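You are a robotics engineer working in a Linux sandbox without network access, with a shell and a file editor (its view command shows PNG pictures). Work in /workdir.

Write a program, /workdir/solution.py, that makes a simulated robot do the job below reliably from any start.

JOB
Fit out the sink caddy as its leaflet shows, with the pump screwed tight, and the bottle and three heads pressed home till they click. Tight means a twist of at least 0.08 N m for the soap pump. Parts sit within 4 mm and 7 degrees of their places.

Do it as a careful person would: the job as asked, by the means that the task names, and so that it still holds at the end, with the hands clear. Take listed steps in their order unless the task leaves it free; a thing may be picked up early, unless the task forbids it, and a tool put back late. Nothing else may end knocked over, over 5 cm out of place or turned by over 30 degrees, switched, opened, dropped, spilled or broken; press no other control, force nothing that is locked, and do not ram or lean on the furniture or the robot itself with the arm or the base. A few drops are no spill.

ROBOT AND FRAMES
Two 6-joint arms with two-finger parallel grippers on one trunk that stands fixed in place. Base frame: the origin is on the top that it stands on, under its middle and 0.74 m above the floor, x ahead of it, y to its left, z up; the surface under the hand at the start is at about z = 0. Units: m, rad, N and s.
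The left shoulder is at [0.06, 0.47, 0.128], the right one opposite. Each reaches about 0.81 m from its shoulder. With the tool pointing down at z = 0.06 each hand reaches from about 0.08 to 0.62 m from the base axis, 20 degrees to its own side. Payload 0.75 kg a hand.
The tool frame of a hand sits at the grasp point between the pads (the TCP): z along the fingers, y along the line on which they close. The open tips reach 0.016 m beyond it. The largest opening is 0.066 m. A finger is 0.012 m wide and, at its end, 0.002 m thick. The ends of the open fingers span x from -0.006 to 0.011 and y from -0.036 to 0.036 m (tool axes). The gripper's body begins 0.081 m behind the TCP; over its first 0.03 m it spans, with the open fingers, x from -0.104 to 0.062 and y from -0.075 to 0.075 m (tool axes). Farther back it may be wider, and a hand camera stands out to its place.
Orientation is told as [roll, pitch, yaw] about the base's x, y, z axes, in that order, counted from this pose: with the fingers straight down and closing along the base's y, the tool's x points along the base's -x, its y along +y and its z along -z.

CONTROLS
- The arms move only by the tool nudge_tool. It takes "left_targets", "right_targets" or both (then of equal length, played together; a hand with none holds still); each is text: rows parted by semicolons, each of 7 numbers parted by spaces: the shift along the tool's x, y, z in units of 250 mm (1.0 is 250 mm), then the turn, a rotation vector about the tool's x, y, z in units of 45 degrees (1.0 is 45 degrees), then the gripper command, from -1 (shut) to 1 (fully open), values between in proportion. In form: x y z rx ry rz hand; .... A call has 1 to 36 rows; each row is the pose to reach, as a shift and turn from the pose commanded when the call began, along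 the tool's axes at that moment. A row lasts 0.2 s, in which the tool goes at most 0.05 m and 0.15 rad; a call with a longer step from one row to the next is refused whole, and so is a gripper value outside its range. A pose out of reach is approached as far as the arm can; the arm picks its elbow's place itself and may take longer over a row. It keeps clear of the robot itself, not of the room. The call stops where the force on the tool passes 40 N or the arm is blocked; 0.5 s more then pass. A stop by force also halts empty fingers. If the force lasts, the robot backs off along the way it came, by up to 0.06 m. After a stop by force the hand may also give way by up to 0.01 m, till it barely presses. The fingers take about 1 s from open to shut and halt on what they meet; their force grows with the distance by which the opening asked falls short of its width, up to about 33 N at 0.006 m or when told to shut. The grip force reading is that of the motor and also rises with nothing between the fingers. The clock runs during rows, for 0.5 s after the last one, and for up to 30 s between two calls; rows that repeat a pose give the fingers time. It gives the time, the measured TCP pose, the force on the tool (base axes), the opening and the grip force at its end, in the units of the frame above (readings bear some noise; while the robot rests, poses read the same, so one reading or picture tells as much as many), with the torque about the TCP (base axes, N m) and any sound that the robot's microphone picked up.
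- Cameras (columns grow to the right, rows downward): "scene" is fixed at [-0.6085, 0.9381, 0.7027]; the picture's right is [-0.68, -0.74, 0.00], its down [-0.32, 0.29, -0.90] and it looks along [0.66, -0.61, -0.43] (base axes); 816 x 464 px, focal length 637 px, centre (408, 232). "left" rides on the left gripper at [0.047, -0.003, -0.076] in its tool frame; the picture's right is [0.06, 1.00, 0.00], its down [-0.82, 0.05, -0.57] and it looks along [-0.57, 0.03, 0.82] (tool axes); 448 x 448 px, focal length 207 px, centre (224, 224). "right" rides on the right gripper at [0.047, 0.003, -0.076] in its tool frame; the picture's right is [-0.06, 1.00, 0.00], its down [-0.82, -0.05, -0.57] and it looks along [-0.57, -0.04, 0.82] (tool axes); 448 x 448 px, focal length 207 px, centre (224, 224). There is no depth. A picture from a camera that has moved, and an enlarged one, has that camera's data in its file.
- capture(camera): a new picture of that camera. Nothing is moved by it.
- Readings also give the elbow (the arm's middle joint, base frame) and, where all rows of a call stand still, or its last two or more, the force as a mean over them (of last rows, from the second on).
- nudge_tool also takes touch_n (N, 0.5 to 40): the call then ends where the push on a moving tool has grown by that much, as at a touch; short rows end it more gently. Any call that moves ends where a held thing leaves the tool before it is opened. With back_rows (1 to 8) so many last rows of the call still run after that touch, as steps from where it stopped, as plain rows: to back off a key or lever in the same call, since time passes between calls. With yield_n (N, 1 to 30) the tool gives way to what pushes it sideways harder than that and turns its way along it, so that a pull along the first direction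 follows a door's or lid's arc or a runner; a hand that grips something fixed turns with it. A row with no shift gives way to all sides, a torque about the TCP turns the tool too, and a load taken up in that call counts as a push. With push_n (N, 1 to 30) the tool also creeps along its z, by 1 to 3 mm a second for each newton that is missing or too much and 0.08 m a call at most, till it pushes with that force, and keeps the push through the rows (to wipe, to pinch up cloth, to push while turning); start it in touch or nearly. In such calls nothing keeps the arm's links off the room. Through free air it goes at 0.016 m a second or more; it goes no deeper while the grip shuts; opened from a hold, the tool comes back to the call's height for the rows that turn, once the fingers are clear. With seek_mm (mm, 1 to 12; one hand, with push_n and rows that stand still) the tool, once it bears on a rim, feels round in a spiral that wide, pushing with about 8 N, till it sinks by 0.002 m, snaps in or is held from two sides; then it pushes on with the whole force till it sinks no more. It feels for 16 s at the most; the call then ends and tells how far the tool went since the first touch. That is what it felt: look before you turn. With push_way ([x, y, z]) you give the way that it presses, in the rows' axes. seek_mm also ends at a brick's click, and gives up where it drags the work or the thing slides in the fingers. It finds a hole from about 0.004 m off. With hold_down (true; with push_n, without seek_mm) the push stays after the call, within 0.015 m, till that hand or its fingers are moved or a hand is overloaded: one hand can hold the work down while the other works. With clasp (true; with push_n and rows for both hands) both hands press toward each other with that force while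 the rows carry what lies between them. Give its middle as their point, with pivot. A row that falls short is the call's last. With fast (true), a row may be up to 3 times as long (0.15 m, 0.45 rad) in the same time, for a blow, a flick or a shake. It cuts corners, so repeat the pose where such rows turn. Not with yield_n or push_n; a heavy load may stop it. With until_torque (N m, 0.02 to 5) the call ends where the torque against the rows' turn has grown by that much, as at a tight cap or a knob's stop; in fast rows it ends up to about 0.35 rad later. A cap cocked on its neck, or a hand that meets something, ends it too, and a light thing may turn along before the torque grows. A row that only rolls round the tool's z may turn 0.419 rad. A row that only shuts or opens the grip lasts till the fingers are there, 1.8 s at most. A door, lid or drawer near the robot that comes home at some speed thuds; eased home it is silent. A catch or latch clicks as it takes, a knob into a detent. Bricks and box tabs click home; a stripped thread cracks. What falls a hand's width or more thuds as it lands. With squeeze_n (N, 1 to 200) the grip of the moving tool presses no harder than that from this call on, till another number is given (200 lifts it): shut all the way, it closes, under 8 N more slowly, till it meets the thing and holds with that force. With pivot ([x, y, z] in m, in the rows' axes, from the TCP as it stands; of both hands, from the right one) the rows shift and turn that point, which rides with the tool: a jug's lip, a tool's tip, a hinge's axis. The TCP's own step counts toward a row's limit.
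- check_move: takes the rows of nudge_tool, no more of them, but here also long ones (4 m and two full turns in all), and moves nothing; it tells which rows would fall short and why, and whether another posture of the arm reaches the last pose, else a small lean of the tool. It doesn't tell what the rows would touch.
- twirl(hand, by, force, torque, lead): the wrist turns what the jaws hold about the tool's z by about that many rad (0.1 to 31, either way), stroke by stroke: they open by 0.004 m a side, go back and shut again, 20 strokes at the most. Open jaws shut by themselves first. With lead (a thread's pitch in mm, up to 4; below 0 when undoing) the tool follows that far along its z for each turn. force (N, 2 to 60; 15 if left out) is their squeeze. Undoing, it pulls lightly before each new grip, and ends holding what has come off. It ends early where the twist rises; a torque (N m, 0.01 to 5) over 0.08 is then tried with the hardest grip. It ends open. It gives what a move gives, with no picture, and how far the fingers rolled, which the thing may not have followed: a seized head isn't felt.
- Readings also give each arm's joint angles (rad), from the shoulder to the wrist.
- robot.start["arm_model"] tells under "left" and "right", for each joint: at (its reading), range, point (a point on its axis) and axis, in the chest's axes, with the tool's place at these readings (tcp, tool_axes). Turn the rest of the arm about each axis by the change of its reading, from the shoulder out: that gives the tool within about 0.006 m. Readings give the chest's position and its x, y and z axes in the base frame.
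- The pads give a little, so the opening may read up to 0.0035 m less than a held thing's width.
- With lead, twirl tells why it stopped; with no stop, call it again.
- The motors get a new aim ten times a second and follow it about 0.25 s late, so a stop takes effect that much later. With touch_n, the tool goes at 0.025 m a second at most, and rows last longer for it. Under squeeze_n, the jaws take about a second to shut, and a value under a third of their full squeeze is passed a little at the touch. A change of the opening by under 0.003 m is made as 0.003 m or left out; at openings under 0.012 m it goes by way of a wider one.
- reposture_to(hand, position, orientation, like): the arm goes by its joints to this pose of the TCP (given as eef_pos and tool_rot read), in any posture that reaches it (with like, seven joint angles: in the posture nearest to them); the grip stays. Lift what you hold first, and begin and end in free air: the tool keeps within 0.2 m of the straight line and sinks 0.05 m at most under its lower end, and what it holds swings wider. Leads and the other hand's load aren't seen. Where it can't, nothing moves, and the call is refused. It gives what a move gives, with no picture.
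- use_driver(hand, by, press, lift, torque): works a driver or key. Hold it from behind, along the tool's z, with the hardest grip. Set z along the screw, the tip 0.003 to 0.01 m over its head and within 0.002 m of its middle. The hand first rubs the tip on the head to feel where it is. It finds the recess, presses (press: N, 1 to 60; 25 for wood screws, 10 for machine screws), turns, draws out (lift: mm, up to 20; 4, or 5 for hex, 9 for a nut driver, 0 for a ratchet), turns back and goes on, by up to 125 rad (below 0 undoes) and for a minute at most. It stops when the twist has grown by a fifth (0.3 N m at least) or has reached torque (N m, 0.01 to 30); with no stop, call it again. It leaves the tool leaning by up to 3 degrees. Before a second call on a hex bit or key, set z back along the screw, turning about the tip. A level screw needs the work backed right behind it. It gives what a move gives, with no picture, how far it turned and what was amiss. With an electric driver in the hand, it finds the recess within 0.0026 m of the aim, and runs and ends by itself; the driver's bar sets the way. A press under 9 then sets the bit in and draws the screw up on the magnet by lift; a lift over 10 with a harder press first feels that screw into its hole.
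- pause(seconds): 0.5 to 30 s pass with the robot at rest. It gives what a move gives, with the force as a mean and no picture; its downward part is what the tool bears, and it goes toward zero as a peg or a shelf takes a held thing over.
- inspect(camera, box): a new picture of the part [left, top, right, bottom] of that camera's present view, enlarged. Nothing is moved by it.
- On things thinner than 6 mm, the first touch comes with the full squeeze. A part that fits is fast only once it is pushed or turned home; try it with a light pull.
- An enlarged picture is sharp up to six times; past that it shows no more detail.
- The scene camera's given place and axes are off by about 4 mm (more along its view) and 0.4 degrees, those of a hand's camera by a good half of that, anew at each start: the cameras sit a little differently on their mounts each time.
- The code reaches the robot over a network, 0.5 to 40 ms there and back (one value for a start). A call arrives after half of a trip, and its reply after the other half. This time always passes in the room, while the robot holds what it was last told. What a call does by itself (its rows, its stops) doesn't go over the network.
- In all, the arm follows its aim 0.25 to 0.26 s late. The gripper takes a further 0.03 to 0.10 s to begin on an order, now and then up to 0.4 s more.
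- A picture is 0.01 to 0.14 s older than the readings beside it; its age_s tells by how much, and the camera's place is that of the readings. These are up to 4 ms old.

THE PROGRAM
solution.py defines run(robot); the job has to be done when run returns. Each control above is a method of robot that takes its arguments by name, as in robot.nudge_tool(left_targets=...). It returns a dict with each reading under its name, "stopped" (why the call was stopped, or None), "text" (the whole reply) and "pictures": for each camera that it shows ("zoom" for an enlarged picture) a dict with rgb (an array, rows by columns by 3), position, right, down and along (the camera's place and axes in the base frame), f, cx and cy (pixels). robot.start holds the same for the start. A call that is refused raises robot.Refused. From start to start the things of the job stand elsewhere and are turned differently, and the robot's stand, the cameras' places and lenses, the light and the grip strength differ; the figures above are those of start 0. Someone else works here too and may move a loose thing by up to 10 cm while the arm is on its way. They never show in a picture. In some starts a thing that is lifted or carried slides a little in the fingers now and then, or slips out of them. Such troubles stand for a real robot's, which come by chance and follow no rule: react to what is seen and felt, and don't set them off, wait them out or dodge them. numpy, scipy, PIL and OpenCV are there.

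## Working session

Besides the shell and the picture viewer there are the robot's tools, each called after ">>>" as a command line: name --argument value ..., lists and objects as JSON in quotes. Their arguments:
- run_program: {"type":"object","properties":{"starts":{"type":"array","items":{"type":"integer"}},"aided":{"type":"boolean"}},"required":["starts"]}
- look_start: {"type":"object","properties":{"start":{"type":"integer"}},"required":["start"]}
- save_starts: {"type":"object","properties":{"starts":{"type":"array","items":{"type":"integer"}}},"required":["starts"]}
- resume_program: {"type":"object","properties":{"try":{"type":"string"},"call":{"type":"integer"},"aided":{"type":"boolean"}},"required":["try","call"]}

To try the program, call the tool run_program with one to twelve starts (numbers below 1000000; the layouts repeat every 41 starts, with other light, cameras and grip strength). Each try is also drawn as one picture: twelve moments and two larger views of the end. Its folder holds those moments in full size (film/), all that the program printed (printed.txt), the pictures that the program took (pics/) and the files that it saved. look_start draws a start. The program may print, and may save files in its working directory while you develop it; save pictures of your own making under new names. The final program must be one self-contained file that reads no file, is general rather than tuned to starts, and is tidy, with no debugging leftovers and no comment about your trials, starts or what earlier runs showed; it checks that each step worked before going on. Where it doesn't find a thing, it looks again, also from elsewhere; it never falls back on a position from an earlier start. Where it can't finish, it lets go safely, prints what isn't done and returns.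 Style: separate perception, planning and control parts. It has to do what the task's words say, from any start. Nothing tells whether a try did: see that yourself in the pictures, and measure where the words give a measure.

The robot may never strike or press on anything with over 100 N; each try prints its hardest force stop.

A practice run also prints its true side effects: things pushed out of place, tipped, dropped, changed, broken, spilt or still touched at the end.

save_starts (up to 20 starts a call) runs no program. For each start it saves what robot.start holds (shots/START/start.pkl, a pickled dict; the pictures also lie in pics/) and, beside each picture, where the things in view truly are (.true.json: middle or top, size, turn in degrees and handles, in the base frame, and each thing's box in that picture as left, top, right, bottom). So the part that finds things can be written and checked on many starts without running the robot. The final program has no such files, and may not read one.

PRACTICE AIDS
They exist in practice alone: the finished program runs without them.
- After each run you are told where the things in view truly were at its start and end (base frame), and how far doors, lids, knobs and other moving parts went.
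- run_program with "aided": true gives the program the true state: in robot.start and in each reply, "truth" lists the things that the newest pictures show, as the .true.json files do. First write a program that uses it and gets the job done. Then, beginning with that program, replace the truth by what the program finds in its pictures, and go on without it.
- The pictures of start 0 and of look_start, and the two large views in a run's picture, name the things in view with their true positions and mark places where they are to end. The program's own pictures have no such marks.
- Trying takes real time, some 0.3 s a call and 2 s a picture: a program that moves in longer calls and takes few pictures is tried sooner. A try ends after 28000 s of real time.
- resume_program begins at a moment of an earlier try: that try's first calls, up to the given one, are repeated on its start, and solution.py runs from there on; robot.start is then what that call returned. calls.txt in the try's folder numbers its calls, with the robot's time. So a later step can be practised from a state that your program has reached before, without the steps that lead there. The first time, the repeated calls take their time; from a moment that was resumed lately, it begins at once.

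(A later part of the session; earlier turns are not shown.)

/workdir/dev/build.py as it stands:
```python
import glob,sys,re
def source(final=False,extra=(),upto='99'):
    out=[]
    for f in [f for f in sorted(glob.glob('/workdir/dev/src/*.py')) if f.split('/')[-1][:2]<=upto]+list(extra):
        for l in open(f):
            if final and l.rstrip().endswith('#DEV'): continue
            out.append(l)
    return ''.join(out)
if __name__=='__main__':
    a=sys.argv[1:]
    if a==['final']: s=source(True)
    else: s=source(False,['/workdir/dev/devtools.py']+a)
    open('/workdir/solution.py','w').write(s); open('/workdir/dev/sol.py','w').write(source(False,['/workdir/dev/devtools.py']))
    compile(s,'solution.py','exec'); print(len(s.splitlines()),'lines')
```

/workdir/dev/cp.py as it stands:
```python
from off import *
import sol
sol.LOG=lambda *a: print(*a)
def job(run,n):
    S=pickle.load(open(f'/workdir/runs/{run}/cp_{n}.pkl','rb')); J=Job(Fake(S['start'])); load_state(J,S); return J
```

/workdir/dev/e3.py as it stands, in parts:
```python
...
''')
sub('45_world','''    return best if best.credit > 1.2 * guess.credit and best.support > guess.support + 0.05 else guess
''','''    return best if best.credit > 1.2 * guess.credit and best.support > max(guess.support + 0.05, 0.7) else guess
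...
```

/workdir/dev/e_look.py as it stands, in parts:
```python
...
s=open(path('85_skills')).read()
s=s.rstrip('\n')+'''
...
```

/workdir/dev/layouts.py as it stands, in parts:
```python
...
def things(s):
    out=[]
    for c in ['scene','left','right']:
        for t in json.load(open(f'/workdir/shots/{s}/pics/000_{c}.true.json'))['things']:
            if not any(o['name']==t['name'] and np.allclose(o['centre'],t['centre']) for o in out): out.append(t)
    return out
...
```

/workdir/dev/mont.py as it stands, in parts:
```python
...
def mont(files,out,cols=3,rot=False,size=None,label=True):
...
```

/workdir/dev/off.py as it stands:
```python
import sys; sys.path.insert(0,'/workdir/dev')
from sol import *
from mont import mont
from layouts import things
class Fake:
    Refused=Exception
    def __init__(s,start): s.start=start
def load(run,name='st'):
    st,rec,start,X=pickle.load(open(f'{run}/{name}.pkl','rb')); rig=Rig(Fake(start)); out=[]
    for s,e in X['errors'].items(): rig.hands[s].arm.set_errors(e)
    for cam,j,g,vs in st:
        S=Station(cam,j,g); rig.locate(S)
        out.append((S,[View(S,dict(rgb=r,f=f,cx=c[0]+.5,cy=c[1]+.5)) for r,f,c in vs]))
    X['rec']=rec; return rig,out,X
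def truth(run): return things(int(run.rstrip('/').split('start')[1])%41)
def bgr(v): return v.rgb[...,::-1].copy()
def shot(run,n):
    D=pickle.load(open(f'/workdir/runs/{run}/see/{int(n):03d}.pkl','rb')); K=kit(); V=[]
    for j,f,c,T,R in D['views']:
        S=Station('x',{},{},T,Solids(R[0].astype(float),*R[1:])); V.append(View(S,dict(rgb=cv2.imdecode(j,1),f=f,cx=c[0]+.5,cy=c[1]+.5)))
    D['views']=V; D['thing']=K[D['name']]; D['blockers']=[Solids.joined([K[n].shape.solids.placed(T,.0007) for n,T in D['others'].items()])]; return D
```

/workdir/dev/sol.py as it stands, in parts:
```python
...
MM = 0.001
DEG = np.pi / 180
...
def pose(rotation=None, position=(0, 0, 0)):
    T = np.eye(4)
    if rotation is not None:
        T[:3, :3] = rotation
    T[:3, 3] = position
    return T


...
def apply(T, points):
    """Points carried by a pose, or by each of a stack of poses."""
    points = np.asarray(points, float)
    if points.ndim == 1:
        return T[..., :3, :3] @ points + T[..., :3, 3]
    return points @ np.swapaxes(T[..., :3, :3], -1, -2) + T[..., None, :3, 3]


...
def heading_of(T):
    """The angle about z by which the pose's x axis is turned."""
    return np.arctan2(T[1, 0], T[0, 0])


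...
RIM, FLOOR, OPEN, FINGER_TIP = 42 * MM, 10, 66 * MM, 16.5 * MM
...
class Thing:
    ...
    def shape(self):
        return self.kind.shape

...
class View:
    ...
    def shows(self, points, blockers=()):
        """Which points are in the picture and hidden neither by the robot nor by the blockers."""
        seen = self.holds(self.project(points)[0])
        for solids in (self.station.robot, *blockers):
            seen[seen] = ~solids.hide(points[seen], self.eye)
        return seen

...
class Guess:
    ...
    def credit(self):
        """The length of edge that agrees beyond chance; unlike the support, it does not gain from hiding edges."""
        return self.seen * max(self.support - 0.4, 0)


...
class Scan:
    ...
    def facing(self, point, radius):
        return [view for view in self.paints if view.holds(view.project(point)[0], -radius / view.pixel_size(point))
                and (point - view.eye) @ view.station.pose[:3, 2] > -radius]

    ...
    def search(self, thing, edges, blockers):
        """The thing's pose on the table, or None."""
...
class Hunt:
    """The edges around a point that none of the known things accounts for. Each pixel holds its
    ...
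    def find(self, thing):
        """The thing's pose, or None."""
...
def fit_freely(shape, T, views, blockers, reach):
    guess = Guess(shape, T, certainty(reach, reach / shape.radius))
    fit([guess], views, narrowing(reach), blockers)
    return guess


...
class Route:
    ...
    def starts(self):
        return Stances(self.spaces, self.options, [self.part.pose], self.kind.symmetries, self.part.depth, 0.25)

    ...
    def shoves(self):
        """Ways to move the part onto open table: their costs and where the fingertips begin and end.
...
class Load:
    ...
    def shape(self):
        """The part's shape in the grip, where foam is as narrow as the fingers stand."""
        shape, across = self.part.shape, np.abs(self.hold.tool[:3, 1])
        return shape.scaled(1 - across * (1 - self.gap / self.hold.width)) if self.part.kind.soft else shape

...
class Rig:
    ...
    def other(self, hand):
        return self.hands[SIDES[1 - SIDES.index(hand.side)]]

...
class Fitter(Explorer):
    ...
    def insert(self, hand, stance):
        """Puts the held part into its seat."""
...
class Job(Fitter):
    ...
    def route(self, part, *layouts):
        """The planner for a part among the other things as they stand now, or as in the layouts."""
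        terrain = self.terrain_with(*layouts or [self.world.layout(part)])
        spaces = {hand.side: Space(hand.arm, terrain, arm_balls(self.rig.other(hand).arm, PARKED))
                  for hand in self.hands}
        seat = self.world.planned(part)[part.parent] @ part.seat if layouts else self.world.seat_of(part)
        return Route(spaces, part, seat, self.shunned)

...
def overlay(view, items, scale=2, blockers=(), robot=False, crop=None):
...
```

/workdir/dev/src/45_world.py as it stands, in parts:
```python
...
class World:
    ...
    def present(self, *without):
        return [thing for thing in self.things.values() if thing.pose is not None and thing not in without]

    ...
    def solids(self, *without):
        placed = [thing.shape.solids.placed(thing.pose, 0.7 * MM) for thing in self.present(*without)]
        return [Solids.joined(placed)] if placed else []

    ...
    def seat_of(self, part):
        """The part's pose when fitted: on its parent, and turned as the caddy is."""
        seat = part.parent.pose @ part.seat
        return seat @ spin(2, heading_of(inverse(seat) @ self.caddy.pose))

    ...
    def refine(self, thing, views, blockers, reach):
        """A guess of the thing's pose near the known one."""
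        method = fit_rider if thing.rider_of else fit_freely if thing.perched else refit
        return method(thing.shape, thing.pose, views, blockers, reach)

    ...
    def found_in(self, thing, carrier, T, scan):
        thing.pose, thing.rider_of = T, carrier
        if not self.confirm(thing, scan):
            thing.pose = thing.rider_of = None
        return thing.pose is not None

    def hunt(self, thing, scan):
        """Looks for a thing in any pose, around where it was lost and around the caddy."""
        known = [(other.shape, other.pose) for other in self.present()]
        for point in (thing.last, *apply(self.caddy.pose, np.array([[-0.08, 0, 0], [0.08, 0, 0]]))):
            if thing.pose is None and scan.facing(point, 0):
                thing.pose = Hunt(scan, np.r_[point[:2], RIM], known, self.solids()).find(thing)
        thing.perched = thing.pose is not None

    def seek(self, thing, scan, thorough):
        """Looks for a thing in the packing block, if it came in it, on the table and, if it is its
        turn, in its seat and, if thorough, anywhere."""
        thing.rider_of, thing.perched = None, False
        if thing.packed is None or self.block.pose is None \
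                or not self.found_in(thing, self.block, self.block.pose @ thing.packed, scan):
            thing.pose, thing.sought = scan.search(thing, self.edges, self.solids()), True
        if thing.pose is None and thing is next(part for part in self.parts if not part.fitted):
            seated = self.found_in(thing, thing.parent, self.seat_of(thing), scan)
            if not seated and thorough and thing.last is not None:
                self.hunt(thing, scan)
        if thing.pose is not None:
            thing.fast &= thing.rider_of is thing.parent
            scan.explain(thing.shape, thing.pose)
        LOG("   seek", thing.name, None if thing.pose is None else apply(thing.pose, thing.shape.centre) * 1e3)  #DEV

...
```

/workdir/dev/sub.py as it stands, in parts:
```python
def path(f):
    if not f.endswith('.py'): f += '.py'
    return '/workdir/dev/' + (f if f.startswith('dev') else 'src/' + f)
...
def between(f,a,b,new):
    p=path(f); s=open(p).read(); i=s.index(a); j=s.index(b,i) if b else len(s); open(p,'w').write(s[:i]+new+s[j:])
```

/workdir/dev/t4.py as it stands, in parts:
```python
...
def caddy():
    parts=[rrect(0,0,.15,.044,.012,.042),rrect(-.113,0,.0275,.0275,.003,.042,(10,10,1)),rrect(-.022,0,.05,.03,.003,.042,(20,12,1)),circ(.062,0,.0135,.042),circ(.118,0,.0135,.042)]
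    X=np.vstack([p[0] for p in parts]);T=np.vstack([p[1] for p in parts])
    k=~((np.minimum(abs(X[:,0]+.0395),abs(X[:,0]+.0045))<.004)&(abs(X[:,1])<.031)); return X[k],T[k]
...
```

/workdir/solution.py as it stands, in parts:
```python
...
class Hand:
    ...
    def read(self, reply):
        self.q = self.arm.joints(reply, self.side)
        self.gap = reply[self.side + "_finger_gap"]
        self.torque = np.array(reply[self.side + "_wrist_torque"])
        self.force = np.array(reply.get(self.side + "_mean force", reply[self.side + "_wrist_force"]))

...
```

View /workdir/dev/m.png

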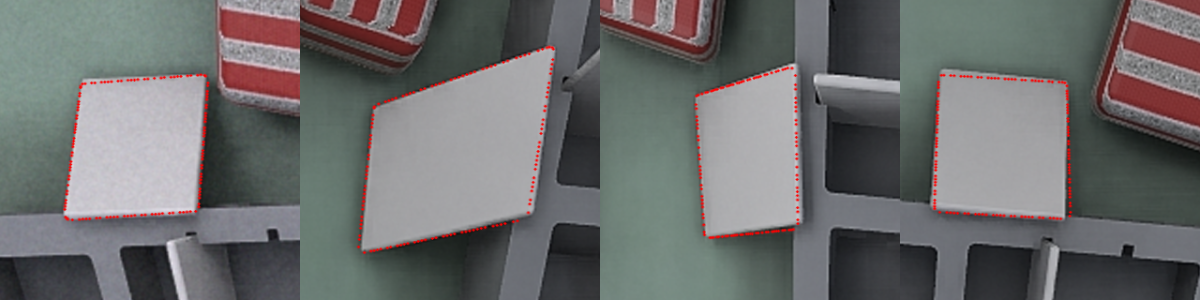

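```bash
cd /workdir && cat > dev/e4.py <<'E'
import sys; sys.path.insert(0,'dev')
from sub import *
between('45_world','    def hunt(self, thing, scan):','        if thing.pose is not None:\n            thing.fast &=','''    def hunt(self, thing, scan, points, least=0.0):
        """Looks for a thing in any pose around these points; it has to earn more than the least credit."""
        known, blockers = [(other.shape, other.pose) for other in self.present(thing)], self.solids(thing)
        for point in (point for point in points if scan.facing(point, 0)):
            T = Hunt(scan, np.r_[point[:2], RIM], known, blockers).find(thing)
            if T is not None and fit_freely(thing.shape, T, scan.facing(point, 0), blockers, 2 * MM).credit >= least:
                thing.pose, thing.perched = T, True
                return

    def seek_fallen(self, part, scan, thorough):
        """Looks for a part that may lean on other things: where it agrees poorly with lying on the
        table or, if it is missing and the search is thorough, where it was lost and around the caddy."""
        if part.pose is not None:
            centre = apply(part.pose, part.shape.centre)
            guess = self.refine(part, scan.facing(centre, 0), self.solids(part), 2 * MM)
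            if guess.support < 0.7:
                self.hunt(part, scan, [centre], 1.3 * guess.credit)
        elif thorough:
            self.hunt(part, scan, [part.last, *apply(self.caddy.pose, np.array([[-0.08, 0, 0], [0.08, 0, 0]]))])

    def seek(self, thing, scan, thorough):
        """Looks for a thing in the packing block, if it came in it, on the table and, if it is its
        turn, in its seat and wherever it may have fallen."""
        thing.rider_of, thing.perched = None, False
        if thing.packed is None or self.block.pose is None \\
                or not self.found_in(thing, self.block, self.block.pose @ thing.packed, scan):
            thing.pose, thing.sought = scan.search(thing, self.edges, self.solids()), True
        if thing is next(part for part in self.parts if not part.fitted):
            if thing.pose is None:
                self.found_in(thing, thing.parent, self.seat_of(thing), scan)
            if thing.rider_of is None and thing.last is not None:
                self.seek_fallen(thing, scan, thorough)
''')
E
python3 dev/e4.py; grep -n "def seek" -A22 dev/src/45_world.py | tail -26; python3 dev/build.py >/dev/null; grep -n "def load_state" -B14 -A14 dev/devtools.py
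```

```text
187-        elif thorough:
188-            self.hunt(part, scan, [part.last, *apply(self.caddy.pose, np.array([[-0.08, 0, 0], [0.08, 0, 0]]))])
189-
190:    def seek(self, thing, scan, thorough):
191-        """Looks for a thing in the packing block, if it came in it, on the table and, if it is its
192-        turn, in its seat and wherever it may have fallen."""
193-        thing.rider_of, thing.perched = None, False
194-        if thing.packed is None or self.block.pose is None \
195-                or not self.found_in(thing, self.block, self.block.pose @ thing.packed, scan):
196-            thing.pose, thing.sought = scan.search(thing, self.edges, self.solids()), True
197-        if thing is next(part for part in self.parts if not part.fitted):
198-            if thing.pose is None:
199-                self.found_in(thing, thing.parent, self.seat_of(thing), scan)
200-            if thing.rider_of is None and thing.last is not None:
201-                self.seek_fallen(thing, scan, thorough)
202-        if thing.pose is not None:
203-            thing.fast &= thing.rider_of is thing.parent
204-            scan.explain(thing.shape, thing.pose)
205-        LOG("   seek", thing.name, None if thing.pose is None else apply(thing.pose, thing.shape.centre) * 1e3)  #DEV
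206-
207-    def scan_of(self, overviews):
208-        """The scan of these overviews, in which the caddy has been found."""
209-        scan = Scan([view for group in overviews for view in group[1:]])
210-        self.edges = self.edges or scan.table_edges()
211-        scan.confine(self.edges)
212-        if not self.confirm(self.caddy, scan):
99-
100-def checkpoint(ex, tag):
101-    R = ex.rig.robot; W = ex.world
102-    S = dict(n=R.n, clicks=(ex.rig.clicks, ex.rig.pops, ex.unheard), start=R.start, edges=tuple(W.edges), surveys=ex.surveys, things={n: (t.pose, t.rider_of and t.rider_of.name, t.packed, t.fitted, t.fast) for n, t in W.things.items()},
103-             hands={h.side: (h.arm.errors, h.q, h.gap, h.aim, h.opening, h.adrift, h.load and (h.load.part.name, (h.load.hold.tool, h.load.hold.width), h.load.pose, h.load.gap)) for h in ex.hands})
104-    pickle.dump(S, open('cp_%d.pkl' % R.n, 'wb')); LOG('CHECKPOINT', tag, R.n, 't', R.last['t'], 'cpu %.0f' % time.process_time())
105-
106-
107-def restore(robot, cls):
108-    """dev/resume.txt holds the checkpoint file to go on from"""
109-    if robot.start['t'] < 1: return cls(Counted(robot)), False
110-    S = pickle.load(open('/workdir/' + open('/workdir/dev/resume.txt').read().strip(), 'rb')); ex = cls(Counted(robot, S['n'], S['start'])); load_state(ex, S); return ex, True
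111-
112-
113:def load_state(ex, S):
114-    W = ex.world; W.edges = Edges(*S['edges']) if len(S['edges']) == 4 else Edges(-0.07, 0.68, *S['edges']); ex.surveys = S.get('surveys', 1)
115-    for n, (T, r, *more) in S['things'].items():
116-        t = W.things[n]; t.sought = True; t.pose = T; t.rider_of = r and W.things[r]
117-        if more: t.packed, t.fitted, t.fast = (more + [False])[:3]
118-        else: t.fitted = bool(t.parent) and t.rider_of is t.parent
119-    for h in ex.hands:
120-        e, h.q, h.gap, h.aim, h.opening, h.adrift, l = S['hands'][h.side]; h.arm.set_errors(e)
121-        h.load = l and Load(W.things[l[0]], next((k for k in W.things[l[0]].kind.holds if np.allclose(k.tool, l[1][0])), Hold(*l[1])), l[2], l[3])
122-    ex.rig.clicks, ex.rig.pops, ex.unheard = S.get("clicks", (S.get("latches", 0), 0, 0)); ex.remap()
123-
124-
125-def MOVE(hand, reply):
126-    with open('moves.pkl', 'ab') as f: pickle.dump((hand.side, hand.aim, hand.q, hand.arm.droop(hand.q), hand.arm.jacobian(hand.q).T @ np.r_[hand.force, reply[hand.side + '_wrist_torque']], hand.force, bool(hand.load)), f)
127-
```

```bash
cd /workdir && cat > dev/t96.py <<'E'
from cp import *
J=job('091_start24',848); W=J.world; p=W.things['dish handle']
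for t in W.present(): print(t.name,(apply(t.pose,t.shape.centre)*1e3).round(),round(heading_of(t.pose)/DEG))
print(p.pose.round(3))
rig,st,X=load('/workdir/runs/091_start24',f'st{J.surveys}')
true=apply(p.pose,p.shape.centre); ims=[]
for v in [v for _,vs in st for v in vs[:1] if v.shows(true[None])[0]][:4]:
    ims+=[overlay(v,[(p.shape,p.pose)])]
mont(ims,'/workdir/dev/m.png',4,size=380)
R=J.route(p); print(np.isfinite(R.starts.cost).sum()); S=list(R.shoves()); print(len(S)); 
for c,(a,b) in sorted(S,key=lambda s:s[0])[:8]: print(round(c,2),(a*1e3).round(),(b*1e3).round())
E
rm -f dev/m.png; cd dev; python3 t96.py
```

```text
caddy [413. -86.  21.] 98
leaflet [604. -74. 132.] -91
block [418. 191.  34.] -85
first divider [ 419. -124.   38.] 98
second divider [414. -90.  38.] -83
bottle [ 430. -197.   58.] 98
pump [ 429. -196.   83.] -6
pump head [ 428. -184.  133.] 98
dish handle [469. -71.  13.] -81
cup handle [ 485. -434.   63.] 25
dish head [ 242. -434.   22.] 9
cup head [ 274. -232.   20.] 136
blue pad [273.  73.  12.] -128
yellow pad [179. 174.  12.] 175
red pad [377. 355.  12.] -75
[[ 0.   -0.99 -0.14  0.48]
 [-0.   -0.14  0.99 -0.12]
 [-1.   -0.   -0.    0.01]
 [ 0.    0.    0.    1.  ]]
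0
5
6.03 [ 487. -143.    6.] [470. -80.   6.]
7.25 [470.   2.   6.] [470. -64.   6.]
16.74 [ 503. -136.   19.] [470. -79.  19.]
16.99 [490.  -4.   6.] [473. -68.   6.]
25.35 [504. -18.  18.] [472. -75.  18.]
```

View /workdir/dev/m.png

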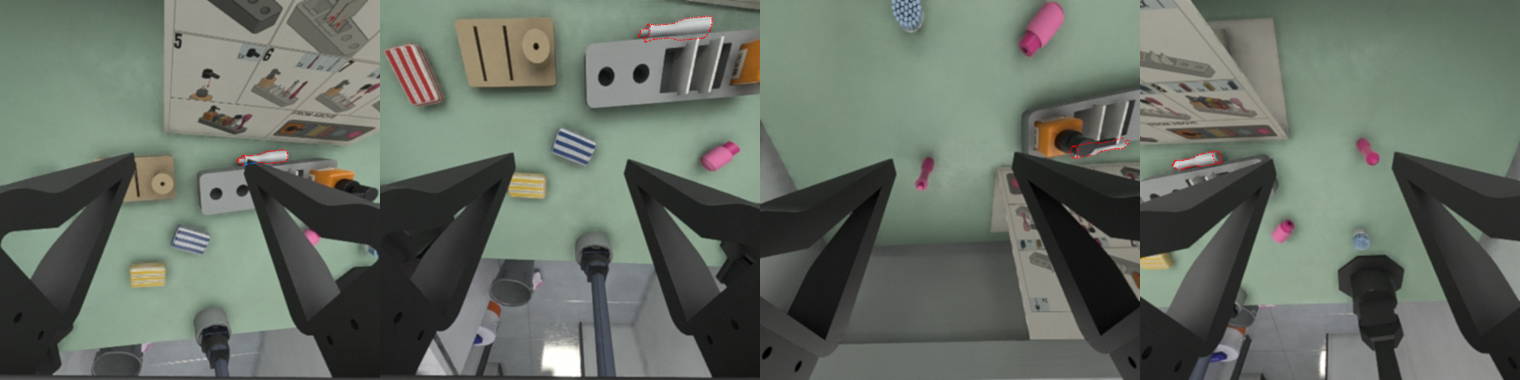

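```bash
cd /workdir && : > dev/resume.txt; python3 dev/build.py && python3 -c "import ast;ast.parse(open('solution.py').read())" && grep -c Dropper solution.py
```

```text
3390 lines
0
```

>>> run_program --starts '[410,412,413,414,418,420,421,422,427,429,430,431]' --aided true

```text
start 410: the program ran to its end; ended at 1500 s after 1037 calls; force stops 0; side effects: none; picture: runs/092_start410/film.png
truly, at the start (base frame, m): sink caddy middle [0.373, 0.043, 0.021], turned -85.0 degrees; caddy divider middle [0.391, 0.422, 0.032], turned -98.0 degrees; caddy divider middle [0.385, 0.378, 0.032], turned -98.0 degrees; washing-up pad middle [0.208, 0.243, 0.013], turned -88.0 degrees; washing-up pad middle [0.08, 0.143, 0.013], turned -88.0 degrees; washing-up pad middle [0.239, 0.026, 0.013], turned 166.0 degrees; dish brush handle middle [0.36, -0.154, 0.054], turned -66.0 degrees; cup brush handle middle [0.287, -0.175, 0.064], turned -64.0 degrees; dish soap bottle middle [0.212, 0.497, 0.027], turned 81.0 degrees; soap pump middle [0.276, 0.289, 0.017], turned -80.0 degrees; pump head middle [0.106, 0.269, 0.011], turned 79.0 degrees; dish brush head middle [0.368, -0.226, 0.022], turned -173.0 degrees; cup brush head middle [0.237, -0.346, 0.02], turned -19.0 degrees; caddy leaflet middle [0.559, 0.087, 0.133], turned -88.0 degrees; packing block middle [0.385, 0.378, 0.034], turned -98.0 degrees
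truly, at the end (base frame, m): sink caddy middle [0.373, 0.043, 0.021], turned -85.0 degrees; caddy divider middle [0.372, 0.048, 0.038], turned -85.0 degrees; caddy divider middle [0.369, 0.083, 0.038], turned -85.0 degrees; washing-up pad middle [0.367, 0.098, 0.053], turned 95.0 degrees; washing-up pad middle [0.372, 0.063, 0.053], turned 95.0 degrees; washing-up pad middle [0.373, 0.031, 0.053], turned 95.0 degrees; dish brush handle middle [0.379, -0.018, 0.064], turned -63.0 degrees; cup brush handle middle [0.384, -0.074, 0.074], turned 127.0 degrees; dish soap bottle middle [0.363, 0.155, 0.058], turned -174.0 degrees; soap pump middle [0.363, 0.155, 0.083], turned -175.0 degrees; pump head middle [0.364, 0.142, 0.133], turned -86.0 degrees; dish brush head middle [0.379, -0.018, 0.127], turned -149.0 degrees; cup brush head middle [0.384, -0.074, 0.155], turned -125.0 degrees; packing block middle [0.384, 0.378, 0.034], turned -98.0 degrees
All parts are fitted.
snap snap snap snap

start 412: the program ran to its end; ended at 1622 s after 1136 calls; force stops 0; side effects: none; picture: runs/092_start412/film.png
truly, at the start (base frame, m): sink caddy middle [0.341, 0.05, 0.021], turned 118.0 degrees; caddy divider middle [0.417, 0.352, 0.032], turned -88.0 degrees; caddy divider middle [0.419, 0.307, 0.032], turned -88.0 degrees; washing-up pad middle [0.096, 0.23, 0.013], turned 34.0 degrees; washing-up pad middle [0.338, 0.573, 0.013], turned 149.0 degrees; washing-up pad middle [0.298, 0.357, 0.013], turned -134.0 degrees; dish brush handle middle [0.412, -0.149, 0.054], turned -96.0 degrees; cup brush handle middle [0.393, -0.197, 0.064], turned -97.0 degrees; dish soap bottle middle [0.145, 0.034, 0.027], turned -58.0 degrees; soap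 pump middle [0.354, 0.308, 0.017], turned 99.0 degrees; pump head middle [0.098, -0.205, 0.011], turned 159.0 degrees; dish brush head middle [0.297, -0.19, 0.022], turned 76.0 degrees; cup brush head middle [0.463, -0.212, 0.02], turned -165.0 degrees; packing block middle [0.419, 0.307, 0.034], turned -88.0 degrees; caddy leaflet middle [0.61, 0.125, 0.133], turned -88.0 degrees
truly, at the end (base frame, m): sink caddy middle [0.34, 0.05, 0.021], turned 117.0 degrees; caddy divider middle [0.341, 0.046, 0.038], turned -63.0 degrees; caddy divider middle [0.358, 0.014, 0.038], turned 117.0 degrees; washing-up pad middle [0.365, -0.001, 0.053], turned 119.0 degrees; washing-up pad middle [0.349, 0.03, 0.053], turned -63.0 degrees; washing-up pad middle [0.334, 0.06, 0.053], turned -62.0 degrees; dish brush handle middle [0.312, 0.105, 0.064], turned 152.0 degrees; cup brush handle middle [0.285, 0.155, 0.074], turned -20.0 degrees; dish soap bottle middle [0.392, -0.051, 0.058], turned -62.0 degrees; soap pump middle [0.392, -0.051, 0.083], turned 91.0 degrees; pump head middle [0.386, -0.039, 0.133], turned 118.0 degrees; dish brush head middle [0.311, 0.105, 0.127], turned -162.0 degrees; cup brush head middle [0.284, 0.155, 0.156], turned -79.0 degrees; packing block middle [0.419, 0.307, 0.034], turned -87.0 degrees
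All parts are fitted.
snap pop snap pop snap pop snap snap snap snap

start 413: the program ran to its end; ended at 1588 s after 1112 calls; force stops 0; side effects: none; picture: runs/092_start413/film.png
truly, at the start (base frame, m): sink caddy middle [0.316, 0.123, 0.021], turned -90.0 degrees; caddy divider middle [0.394, 0.44, 0.032], turned -78.0 degrees; caddy divider middle [0.404, 0.396, 0.032], turned -78.0 degrees; washing-up pad middle [0.047, 0.169, 0.013], turned 96.0 degrees; washing-up pad middle [0.2, 0.071, 0.013], turned 173.0 degrees; washing-up pad middle [0.181, 0.221, 0.013], turned -58.0 degrees; dish brush handle middle [0.402, -0.159, 0.054], turned -105.0 degrees; cup brush handle middle [0.455, -0.245, 0.064], turned -92.0 degrees; dish soap bottle middle [0.293, 0.39, 0.027], turned 103.0 degrees; soap pump middle [0.42, 0.08, 0.017], turned -179.0 degrees; pump head middle [0.219, -0.134, 0.011], turned 115.0 degrees; dish brush head middle [0.397, -0.287, 0.022], turned 108.0 degrees; cup brush head middle [0.157, -0.009, 0.02], turned -164.0 degrees; packing block middle [0.404, 0.396, 0.034], turned -78.0 degrees; caddy leaflet middle [0.6, 0.201, 0.133], turned -87.0 degrees
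truly, at the end (base frame, m): sink caddy middle [0.315, 0.123, 0.021], turned -91.0 degrees; caddy divider middle [0.315, 0.128, 0.038], turned -91.0 degrees; caddy divider middle [0.316, 0.163, 0.038], turned -91.0 degrees; washing-up pad middle [0.316, 0.18, 0.053], turned -90.0 degrees; washing-up pad middle [0.315, 0.144, 0.053], turned 89.0 degrees; washing-up pad middle [0.316, 0.11, 0.053], turned 89.0 degrees; dish brush handle middle [0.315, 0.062, 0.064], turned -81.0 degrees; cup brush handle middle [0.314, 0.005, 0.074], turned 132.0 degrees; dish soap bottle middle [0.316, 0.236, 0.058], turned -92.0 degrees; soap pump middle [0.316, 0.236, 0.083], turned -69.0 degrees; pump head middle [0.316, 0.223, 0.133], turned -90.0 degrees; dish brush head middle [0.315, 0.062, 0.127], turned 133.0 degrees; cup brush head middle [0.313, 0.005, 0.155], turned 75.0 degrees; packing block middle [0.404, 0.396, 0.034], turned -78.0 degrees
Trying again: the pump is not where it was expected.
All parts are fitted.
snap pop snap snap snap snap

start 414: the program ran to its end; ended at 1716 s after 1211 calls; force stops 0; side effects: none; picture: runs/092_start414/film.png
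truly, at the start (base frame, m): sink caddy middle [0.244, 0.1, 0.021], turned 90.0 degrees; caddy divider middle [0.462, 0.402, 0.032], turned -87.0 degrees; caddy divider middle [0.465, 0.357, 0.032], turned -87.0 degrees; washing-up pad middle [0.25, 0.399, 0.013], turned 66.0 degrees; washing-up pad middle [0.005, 0.113, 0.013], turned 107.0 degrees; washing-up pad middle [0.127, 0.303, 0.013], turned 36.0 degrees; dish brush handle middle [0.387, -0.2, 0.054], turned -80.0 degrees; cup brush handle middle [0.411, -0.268, 0.064], turned -55.0 degrees; dish soap bottle middle [0.117, 0.059, 0.027], turned 136.0 degrees; soap pump middle [0.378, 0.17, 0.017], turned 42.0 degrees; pump head middle [0.135, -0.168, 0.011], turned 147.0 degrees; dish brush head middle [0.003, -0.228, 0.022], turned 25.0 degrees; cup brush head middle [0.273, -0.09, 0.02], turned -5.0 degrees; caddy leaflet middle [0.569, 0.025, 0.133], turned -89.0 degrees; packing block middle [0.465, 0.357, 0.034], turned -87.0 degrees
truly, at the end (base frame, m): sink caddy middle [0.243, 0.1, 0.021], turned 90.0 degrees; caddy divider middle [0.244, 0.095, 0.038], turned -90.0 degrees; caddy divider middle [0.243, 0.06, 0.038], turned -90.0 degrees; washing-up pad middle [0.243, 0.043, 0.053], turned 93.0 degrees; washing-up pad middle [0.244, 0.078, 0.053], turned -91.0 degrees; washing-up pad middle [0.243, 0.114, 0.053], turned -91.0 degrees; dish brush handle middle [0.244, 0.163, 0.064], turned -34.0 degrees; cup brush handle middle [0.245, 0.219, 0.074], turned 142.0 degrees; dish soap bottle middle [0.242, -0.013, 0.058], turned 180.0 degrees; soap pump middle [0.242, -0.013, 0.083], turned 29.0 degrees; pump head middle [0.243, 0.0, 0.133], turned 88.0 degrees; dish brush head middle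 [0.244, 0.163, 0.127], turned -131.0 degrees; cup brush head middle [0.244, 0.219, 0.155], turned -119.0 degrees; packing block middle [0.463, 0.359, 0.034], turned -87.0 degrees
Trying again: the pump head is not where it was expected.
All parts are fitted.
snap pop snap snap snap snap

start 418: the program ran to its end; ended at 1435 s after 1032 calls; force stops 0; side effects: none; picture: runs/092_start418/film.png
truly, at the start (base frame, m): sink caddy middle [0.408, 0.01, 0.021], turned 89.0 degrees; caddy divider middle [0.524, 0.35, 0.032], turned -102.0 degrees; caddy divider middle [0.515, 0.306, 0.032], turned -102.0 degrees; washing-up pad middle [0.363, 0.265, 0.013], turned -28.0 degrees; washing-up pad middle [0.102, 0.13, 0.013], turned 128.0 degrees; washing-up pad middle [0.218, -0.096, 0.013], turned -113.0 degrees; dish brush handle middle [0.396, -0.285, 0.054], turned -75.0 degrees; cup brush handle middle [0.483, -0.266, 0.064], turned -120.0 degrees; dish soap bottle middle [0.187, 0.327, 0.027], turned -62.0 degrees; soap pump middle [0.375, 0.402, 0.017], turned -151.0 degrees; pump head middle [0.257, 0.109, 0.011], turned -87.0 degrees; dish brush head middle [0.312, 0.023, 0.022], turned -103.0 degrees; cup brush head middle [0.229, -0.199, 0.02], turned 171.0 degrees; packing block middle [0.515, 0.306, 0.034], turned -102.0 degrees; caddy leaflet middle [0.609, -0.007, 0.133], turned -89.0 degrees
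truly, at the end (base frame, m): sink caddy middle [0.406, 0.01, 0.021], turned 89.0 degrees; caddy divider middle [0.406, 0.005, 0.038], turned -91.0 degrees; caddy divider middle [0.405, -0.03, 0.038], turned -91.0 degrees; washing-up pad middle [0.405, -0.045, 0.053], turned -91.0 degrees; washing-up pad middle [0.406, -0.01, 0.053], turned 89.0 degrees; washing-up pad middle [0.404, 0.023, 0.053], turned -91.0 degrees; dish brush handle middle [0.408, 0.072, 0.064], turned -77.0 degrees; cup brush handle middle [0.409, 0.129, 0.074], turned -113.0 degrees; dish soap bottle middle [0.404, -0.103, 0.058], turned 88.0 degrees; soap pump middle [0.404, -0.103, 0.083], turned 135.0 degrees; pump head middle [0.405, -0.09, 0.133], turned 89.0 degrees; dish brush head middle [0.408, 0.072, 0.127], turned -95.0 degrees; cup brush head middle [0.409, 0.129, 0.155], turned -106.0 degrees; packing block middle [0.515, 0.306, 0.034], turned -102.0 degrees
All parts are fitted.
snap pop snap snap snap snap

start 420: the program ran to its end; ended at 1612 s after 1123 calls; force stops 0; side effects: none; picture: runs/092_start420/film.png
truly, at the start (base frame, m): sink caddy middle [0.353, -0.015, 0.021], turned 86.0 degrees; caddy divider middle [0.326, 0.283, 0.032], turned -91.0 degrees; caddy divider middle [0.325, 0.238, 0.032], turned -91.0 degrees; washing-up pad middle [0.493, 0.361, 0.013], turned 76.0 degrees; washing-up pad middle [0.102, 0.255, 0.013], turned -23.0 degrees; washing-up pad middle [0.231, 0.393, 0.013], turned 122.0 degrees; dish brush handle middle [0.39, -0.207, 0.054], turned -86.0 degrees; cup brush handle middle [0.412, -0.388, 0.064], turned -55.0 degrees; dish soap bottle middle [0.176, -0.068, 0.027], turned 50.0 degrees;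 soap pump middle [0.222, 0.13, 0.017], turned 109.0 degrees; pump head middle [0.233, -0.238, 0.011], turned -151.0 degrees; dish brush head middle [0.129, -0.176, 0.022], turned 129.0 degrees; cup brush head middle [0.191, -0.33, 0.02], turned 55.0 degrees; packing block middle [0.325, 0.238, 0.034], turned -91.0 degrees; caddy leaflet middle [0.549, -0.094, 0.133], turned -92.0 degrees
truly, at the end (base frame, m): sink caddy middle [0.353, -0.016, 0.021], turned 86.0 degrees; caddy divider middle [0.352, -0.02, 0.038], turned -94.0 degrees; caddy divider middle [0.349, -0.055, 0.038], turned -94.0 degrees; washing-up pad middle [0.35, -0.072, 0.053], turned 85.0 degrees; washing-up pad middle [0.35, -0.038, 0.053], turned 85.0 degrees; washing-up pad middle [0.354, -0.001, 0.053], turned 86.0 degrees; dish brush handle middle [0.357, 0.047, 0.064], turned -84.0 degrees; cup brush handle middle [0.362, 0.102, 0.074], turned 46.0 degrees; dish soap bottle middle [0.344, -0.128, 0.058], turned 86.0 degrees; soap pump middle [0.344, -0.128, 0.083], turned -98.0 degrees; pump head middle [0.345, -0.115, 0.133], turned 86.0 degrees; dish brush head middle [0.357, 0.047, 0.127], turned 104.0 degrees; cup brush head middle [0.362, 0.102, 0.155], turned -150.0 degrees; packing block middle [0.325, 0.239, 0.034], turned -92.0 degrees
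All parts are fitted.
snap pop snap pop snap snap snap snap

start 421: the program ran to its end; ended at 1486 s after 1038 calls; force stops 0; side effects: none; picture: runs/092_start421/film.png
truly, at the start (base frame, m): sink caddy middle [0.334, -0.068, 0.021], turned -84.0 degrees; caddy divider middle [0.437, 0.258, 0.032], turned -92.0 degrees; caddy divider middle [0.436, 0.213, 0.032], turned -92.0 degrees; washing-up pad middle [0.231, 0.179, 0.013], turned -174.0 degrees; washing-up pad middle [0.448, 0.073, 0.013], turned -23.0 degrees; washing-up pad middle [0.189, -0.113, 0.013], turned 178.0 degrees; dish brush handle middle [0.361, -0.342, 0.054], turned -85.0 degrees; cup brush handle middle [0.41, -0.358, 0.064], turned -74.0 degrees; dish soap bottle middle [0.131, 0.011, 0.027], turned -25.0 degrees; soap pump middle [0.441, 0.355, 0.017], turned 145.0 degrees; pump head middle [0.17, -0.327, 0.011], turned -179.0 degrees; dish brush head middle [0.187, -0.216, 0.022], turned 138.0 degrees; cup brush head middle [0.286, -0.28, 0.02], turned -87.0 degrees; packing block middle [0.436, 0.213, 0.034], turned -92.0 degrees; caddy leaflet middle [0.616, -0.072, 0.133], turned -93.0 degrees
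truly, at the end (base frame, m): sink caddy middle [0.332, -0.068, 0.021], turned -83.0 degrees; caddy divider middle [0.331, -0.064, 0.038], turned -83.0 degrees; caddy divider middle [0.328, -0.029, 0.038], turned -83.0 degrees; washing-up pad middle [0.325, -0.013, 0.053], turned 97.0 degrees; washing-up pad middle [0.33, -0.047, 0.053], turned 96.0 degrees; washing-up pad middle [0.336, -0.08, 0.053], turned 95.0 degrees; dish brush handle middle [0.34, -0.13, 0.064], turned 175.0 degrees; cup brush handle middle [0.346, -0.185, 0.074], turned 179.0 degrees; dish soap bottle middle [0.318, 0.045, 0.058], turned -83.0 degrees; soap pump middle [0.318, 0.045, 0.083], turned -172.0 degrees; pump head middle [0.32, 0.031, 0.133], turned -83.0 degrees; dish brush head middle [0.34, -0.13, 0.127], turned 33.0 degrees; cup brush head middle [0.346, -0.185, 0.155], turned -56.0 degrees; packing block middle [0.436, 0.212, 0.034], turned -92.0 degrees
All parts are fitted.
snap pop snap snap snap snap

start 422: the program ran to its end; ended at 1617 s after 1089 calls; force stops 0; side effects: none; picture: runs/092_start422/film.png
truly, at the start (base frame, m): sink caddy middle [0.441, -0.013, 0.021], turned 88.0 degrees; caddy divider middle [0.41, 0.295, 0.032], turned -90.0 degrees; caddy divider middle [0.41, 0.25, 0.032], turned -90.0 degrees; washing-up pad middle [0.31, 0.206, 0.013], turned -68.0 degrees; washing-up pad middle [0.314, 0.416, 0.013], turned 80.0 degrees; washing-up pad middle [0.326, 0.05, 0.013], turned -179.0 degrees; dish brush handle middle [0.452, -0.251, 0.054], turned -93.0 degrees; cup brush handle middle [0.517, -0.326, 0.064], turned -104.0 degrees; dish soap bottle middle [0.171, -0.008, 0.027], turned -25.0 degrees; soap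 pump middle [0.237, 0.149, 0.017], turned 82.0 degrees; pump head middle [0.375, -0.234, 0.011], turned 28.0 degrees; dish brush head middle [0.14, -0.249, 0.022], turned -112.0 degrees; cup brush head middle [0.324, -0.137, 0.02], turned 18.0 degrees; packing block middle [0.41, 0.25, 0.034], turned -90.0 degrees; caddy leaflet middle [0.618, -0.048, 0.133], turned -91.0 degrees
truly, at the end (base frame, m): sink caddy middle [0.44, -0.013, 0.021], turned 88.0 degrees; caddy divider middle [0.441, -0.018, 0.038], turned -91.0 degrees; caddy divider middle [0.439, -0.053, 0.038], turned -92.0 degrees; washing-up pad middle [0.438, -0.069, 0.053], turned 88.0 degrees; washing-up pad middle [0.439, -0.034, 0.053], turned 88.0 degrees; washing-up pad middle [0.439, 0.0, 0.053], turned -88.0 degrees; dish brush handle middle [0.442, 0.049, 0.064], turned -42.0 degrees; cup brush handle middle [0.444, 0.105, 0.074], turned 66.0 degrees; dish soap bottle middle [0.437, -0.126, 0.058], turned 177.0 degrees; soap pump middle [0.437, -0.126, 0.083], turned 163.0 degrees; pump head middle [0.437, -0.113, 0.134], turned 89.0 degrees; dish brush head middle [0.442, 0.049, 0.127], turned 110.0 degrees; cup brush head middle [0.444, 0.105, 0.155], turned -137.0 degrees; packing block middle [0.409, 0.251, 0.034], turned -89.0 degrees
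Trying again: the blue pad does not sit right yet.
All parts are fitted.
snap pop snap snap snap snap

start 427: the program ran to its end; ended at 1480 s after 1056 calls; force stops 0; side effects: none; picture: runs/092_start427/film.png
truly, at the start (base frame, m): sink caddy middle [0.296, 0.065, 0.021], turned 98.0 degrees; caddy divider middle [0.31, 0.445, 0.032], turned -90.0 degrees; caddy divider middle [0.31, 0.4, 0.032], turned -90.0 degrees; washing-up pad middle [0.118, 0.258, 0.013], turned -53.0 degrees; washing-up pad middle [0.32, 0.538, 0.013], turned -125.0 degrees; washing-up pad middle [0.148, 0.09, 0.013], turned -11.0 degrees; dish brush handle middle [0.331, -0.126, 0.054], turned -70.0 degrees; cup brush handle middle [0.178, -0.263, 0.064], turned -113.0 degrees; dish soap bottle middle [0.184, -0.142, 0.027], turned 169.0 degrees; soap pump middle [0.317, 0.289, 0.017], turned 154.0 degrees; pump head middle [0.133, -0.052, 0.011], turned -15.0 degrees; dish brush head middle [0.065, -0.213, 0.022], turned 88.0 degrees; cup brush head middle [0.365, -0.221, 0.02], turned 70.0 degrees; caddy leaflet middle [0.5, 0.171, 0.133], turned -88.0 degrees; packing block middle [0.31, 0.4, 0.034], turned -90.0 degrees
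truly, at the end (base frame, m): sink caddy middle [0.295, 0.065, 0.021], turned 98.0 degrees; caddy divider middle [0.297, 0.06, 0.038], turned -82.0 degrees; caddy divider middle [0.3, 0.025, 0.038], turned 98.0 degrees; washing-up pad middle [0.303, 0.007, 0.053], turned 96.0 degrees; washing-up pad middle [0.298, 0.044, 0.053], turned -81.0 degrees; washing-up pad middle [0.293, 0.078, 0.053], turned 96.0 degrees; dish brush handle middle [0.287, 0.127, 0.064], turned -37.0 degrees; cup brush handle middle [0.279, 0.182, 0.074], turned 136.0 degrees; dish soap bottle middle [0.311, -0.047, 0.058], turned -173.0 degrees; soap pump middle [0.311, -0.047, 0.083], turned 154.0 degrees; pump head middle [0.31, -0.034, 0.133], turned 98.0 degrees; dish brush head middle [0.287, 0.127, 0.127], turned -71.0 degrees; cup brush head middle [0.278, 0.182, 0.155], turned -98.0 degrees; packing block middle [0.309, 0.399, 0.034], turned -90.0 degrees; caddy leaflet middle [0.5, 0.171, 0.133], turned -88.0 degrees
Trying again: the blue pad does not sit right yet.
All parts are fitted.
snap pop snap snap snap snap

start 429: the program ran to its end; ended at 1619 s after 1080 calls; force stops 0; side effects: none; picture: runs/092_start429/film.png
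truly, at the start (base frame, m): sink caddy middle [0.382, -0.029, 0.021], turned -75.0 degrees; caddy divider middle [0.482, 0.293, 0.032], turned -105.0 degrees; caddy divider middle [0.47, 0.25, 0.032], turned -105.0 degrees; washing-up pad middle [0.225, 0.436, 0.013], turned 66.0 degrees; washing-up pad middle [0.164, 0.271, 0.013], turned -22.0 degrees; washing-up pad middle [0.299, 0.19, 0.013], turned -154.0 degrees; dish brush handle middle [0.387, -0.24, 0.054], turned -87.0 degrees; cup brush handle middle [0.375, -0.374, 0.064], turned -100.0 degrees; dish soap bottle middle [0.133, 0.134, 0.027], turned -105.0 degrees; soap pump middle [0.358, 0.352, 0.017], turned 66.0 degrees; pump head middle [0.237, -0.253, 0.011], turned -134.0 degrees; dish brush head middle [0.209, -0.167, 0.022], turned -140.0 degrees; cup brush head middle [0.148, -0.015, 0.02], turned -13.0 degrees; packing block middle [0.47, 0.25, 0.034], turned -105.0 degrees; caddy leaflet middle [0.614, -0.105, 0.133], turned -88.0 degrees
truly, at the end (base frame, m): sink caddy middle [0.381, -0.029, 0.021], turned -75.0 degrees; caddy divider middle [0.38, -0.025, 0.038], turned -75.0 degrees; caddy divider middle [0.372, 0.01, 0.038], turned -75.0 degrees; washing-up pad middle [0.366, 0.025, 0.053], turned 104.0 degrees; washing-up pad middle [0.377, -0.009, 0.053], turned 105.0 degrees; washing-up pad middle [0.385, -0.042, 0.053], turned -75.0 degrees; dish brush handle middle [0.397, -0.088, 0.064], turned -80.0 degrees; cup brush handle middle [0.413, -0.142, 0.074], turned 180.0 degrees; dish soap bottle middle [0.352, 0.08, 0.058], turned -165.0 degrees; soap pump middle [0.352, 0.08, 0.083], turned 105.0 degrees; pump head middle [0.355, 0.067, 0.134], turned -75.0 degrees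; dish brush head middle [0.397, -0.088, 0.127], turned -130.0 degrees; cup brush head middle [0.413, -0.142, 0.155], turned -139.0 degrees; packing block middle [0.469, 0.249, 0.034], turned -105.0 degrees
All parts are fitted.
snap pop snap snap snap snap

start 430: the program ran to its end; ended at 1527 s after 1073 calls; force stops 0; side effects: none; picture: runs/092_start430/film.png
truly, at the start (base frame, m): sink caddy middle [0.266, -0.151, 0.021], turned -176.0 degrees; caddy divider middle [0.314, 0.232, 0.032], turned -72.0 degrees; caddy divider middle [0.327, 0.19, 0.032], turned -72.0 degrees; washing-up pad middle [0.378, 0.37, 0.013], turned 21.0 degrees; washing-up pad middle [0.323, -0.023, 0.013], turned -46.0 degrees; washing-up pad middle [0.588, 0.28, 0.013], turned -49.0 degrees; dish brush handle middle [0.313, -0.309, 0.054], turned -83.0 degrees; cup brush handle middle [0.465, -0.397, 0.064], turned -115.0 degrees; dish soap bottle middle [0.111, 0.286, 0.027], turned -172.0 degrees; soap pump middle [0.058, 0.14, 0.017], turned -71.0 degrees; pump head middle [0.261, 0.072, 0.011], turned -172.0 degrees; dish brush head middle [0.249, -0.315, 0.022], turned 70.0 degrees; cup brush head middle [0.157, -0.273, 0.02], turned -87.0 degrees; packing block middle [0.327, 0.19, 0.034], turned -72.0 degrees; caddy leaflet middle [0.608, -0.092, 0.133], turned -92.0 degrees
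truly, at the end (base frame, m): sink caddy middle [0.265, -0.15, 0.021], turned -176.0 degrees; caddy divider middle [0.27, -0.151, 0.038], turned 4.0 degrees; caddy divider middle [0.305, -0.148, 0.038], turned -176.0 degrees; washing-up pad middle [0.323, -0.146, 0.053], turned -176.0 degrees; washing-up pad middle [0.288, -0.146, 0.053], turned -176.0 degrees; washing-up pad middle [0.25, -0.151, 0.053], turned -176.0 degrees; dish brush handle middle [0.203, -0.156, 0.064], turned 177.0 degrees; cup brush handle middle [0.148, -0.158, 0.074], turned -151.0 degrees; dish soap bottle middle [0.378, -0.142, 0.058], turned 95.0 degrees; soap pump middle [0.378, -0.142, 0.083], turned 80.0 degrees; pump head middle [0.365, -0.143, 0.133], turned -175.0 degrees; dish brush head middle [0.203, -0.156, 0.127], turned -106.0 degrees; cup brush head middle [0.147, -0.158, 0.155], turned -11.0 degrees; packing block middle [0.327, 0.189, 0.034], turned -72.0 degrees
Trying again: the yellow pad does not sit right yet.
All parts are fitted.
snap pop snap snap snap snap

start 431: the program ran to its end; ended at 1621 s after 1155 calls; force stops 1, the hardest at 43 N; side effects: none; picture: runs/092_start431/film.png
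truly, at the start (base frame, m): sink caddy middle [0.289, 0.086, 0.021], turned -91.0 degrees; caddy divider middle [0.353, 0.399, 0.032], turned -76.0 degrees; caddy divider middle [0.364, 0.355, 0.032], turned -76.0 degrees; washing-up pad middle [0.403, 0.196, 0.013], turned 143.0 degrees; washing-up pad middle [0.237, 0.349, 0.013], turned -41.0 degrees; washing-up pad middle [0.401, 0.07, 0.013], turned 33.0 degrees; dish brush handle middle [0.333, -0.141, 0.054], turned -104.0 degrees; cup brush handle middle [0.418, -0.301, 0.064], turned -65.0 degrees; dish soap bottle middle [0.186, 0.149, 0.027], turned -107.0 degrees; soap pump middle [0.012, 0.136, 0.017], turned 108.0 degrees; pump head middle [0.088, 0.053, 0.011], turned -49.0 degrees; dish brush head middle [0.12, -0.049, 0.022], turned 155.0 degrees; cup brush head middle [0.229, -0.131, 0.02], turned -21.0 degrees; caddy leaflet middle [0.56, 0.082, 0.133], turned -92.0 degrees; packing block middle [0.364, 0.355, 0.034], turned -76.0 degrees
truly, at the end (base frame, m): sink caddy middle [0.289, 0.087, 0.021], turned -91.0 degrees; caddy divider middle [0.29, 0.092, 0.038], turned -91.0 degrees; caddy divider middle [0.289, 0.126, 0.038], turned 90.0 degrees; washing-up pad middle [0.29, 0.143, 0.053], turned 90.0 degrees; washing-up pad middle [0.289, 0.108, 0.053], turned 90.0 degrees; washing-up pad middle [0.29, 0.073, 0.053], turned 89.0 degrees; dish brush handle middle [0.288, 0.025, 0.064], turned 147.0 degrees; cup brush handle middle [0.288, -0.03, 0.074], turned -135.0 degrees; dish soap bottle middle [0.29, 0.2, 0.058], turned -1.0 degrees; soap pump middle [0.29, 0.2, 0.083], turned 2.0 degrees; pump head middle [0.29, 0.186, 0.134], turned -91.0 degrees; dish brush head middle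 [0.288, 0.025, 0.127], turned -173.0 degrees; cup brush head middle [0.288, -0.031, 0.155], turned -135.0 degrees; packing block middle [0.364, 0.355, 0.034], turned -76.0 degrees
Trying again: the pump is not where it was expected.
All parts are fitted.
snap pop snap snap pop snap snap snap
```

```bash
cd /workdir; python3 dev/ev.py 92 2>&1 | cut -c1-220; grep -n "force on the tool passed" -B8 -A10 runs/092_start431/log.txt | cut -c1-200 | head -50
```

```text
== 092_start410 END 1037 1500.4 cpu 90
   All parts are fitted. | snap snap snap snap
   worst 2.1 mm 1 deg; []
== 092_start412 END 1136 1621.7 cpu 93
   All parts are fitted. | snap pop snap pop snap pop snap snap snap snap
   worst 2.6 mm 2 deg; []
== 092_start413 END 1112 1588.0 cpu 94
   Trying again: the pump is not where it was expected. | All parts are fitted. | snap pop snap snap snap snap
   worst 1.5 mm 1 deg; []
== 092_start414 END 1211 1716.3 cpu 115
   Trying again: the pump head is not where it was expected. | All parts are fitted. | snap pop snap snap snap snap
   worst 2.3 mm 3 deg; []
== 092_start418 END 1032 1435.3 cpu 86
   All parts are fitted. | snap pop snap snap snap snap
   worst 2.2 mm 1 deg; []
== 092_start420 END 1123 1611.7 cpu 92
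   All parts are fitted. | snap pop snap pop snap snap snap snap
   worst 2.0 mm 1 deg; []
== 092_start421 END 1038 1486.3 cpu 98
   All parts are fitted. | snap pop snap snap snap snap
   worst 2.6 mm 2 deg; []
== 092_start422 END 1089 1616.6 cpu 94
   Trying again: the blue pad does not sit right yet. | All parts are fitted. | snap pop snap snap snap snap
   worst 1.5 mm 4 deg; []
== 092_start427 END 1056 1480.2 cpu 95
   Trying again: the blue pad does not sit right yet. | All parts are fitted. | snap pop snap snap snap snap
   worst 1.6 mm 2 deg; []
== 092_start429 END 1080 1618.8 cpu 90
   All parts are fitted. | snap pop snap snap snap snap
   worst 2.1 mm 1 deg; []
== 092_start430 END 1073 1527.4 cpu 92
   Trying again: the yellow pad does not sit right yet. | All parts are fitted. | snap pop snap snap snap snap
   worst 2.7 mm 1 deg; []
== 092_start431 END 1155 1621.0 cpu 100
   Trying again: the pump is not where it was expected. | All parts are fitted. | snap pop snap snap pop snap snap snap
   worst 1.6 mm 1 deg; []
321-   bear 2.0 [-0.56 -0.14 -0.43] [-3.   2.4  7.6] 0.053
322-   bear 10.0 [-0.65 -0.   -0.55] [-1.06  0.08 12.04] 0.053
323-   bear 14.0 [-0.65  0.13 -0.57] [ 0.83 -2.25 14.96] 0.053
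324-   bear 18.0 [-0.54  0.32 -0.57] [ 2.98 -5.84 15.9 ] 0.053
325-   bear 22.0 [-0.65  0.57 -0.61] [ 3.81 -6.48 22.72] 0.053
326-   bear 26.0 [-0.47  0.82 -0.72] [ 5.35 -9.57 25.38] 0.053
327-   bear 30.0 [-0.47  0.91 -0.72] [ 3.88 -9.21 28.36] 0.053
328-   bear 34.0 [-0.48  0.92 -0.7 ] [  3.24 -10.82  31.5 ] 0.053
329:   call 537 nudge_tool stopped in row 3 (left hand): the force on the tool passed its limit at 43 N (the readings are from after the stop); the commanded pose is now the measured one {'stopped in 
330-   bear 0.5 [ 0.12  0.31 -0.58] [ 0.41 -1.94 -7.72] 0.053
331-  [74] snap down
332-  [75] caddy sup 0.97 seen 1362 moved [-0.7  0.7 -0. ] mm [-0.   0.   0.1] deg
333-  [76] caddy sup 0.96 seen 2348 moved [-0.  -0.5 -0.3] mm [-0.1  0.1 -0. ] deg
334-  [77] bottle sup 0.98 seen 676 moved [-0.  -0.4 -0.4] mm [-0.1  0.  -0.1] deg
335-   misfit [-0.6   0.23  0.3 ]
336-CHECKPOINT dish handle 551 t 789.9 cpu 55
337-   route dish handle seat 0.09
338-   pick right lean 0 up 0.0 cost 0.01 [ 331.28 -142.92   73.  ]
339-  [78] dish handle sup 0.99 seen 180 moved [-0.4 -0.6  0. ] mm [-0.  0.  0.] deg
```

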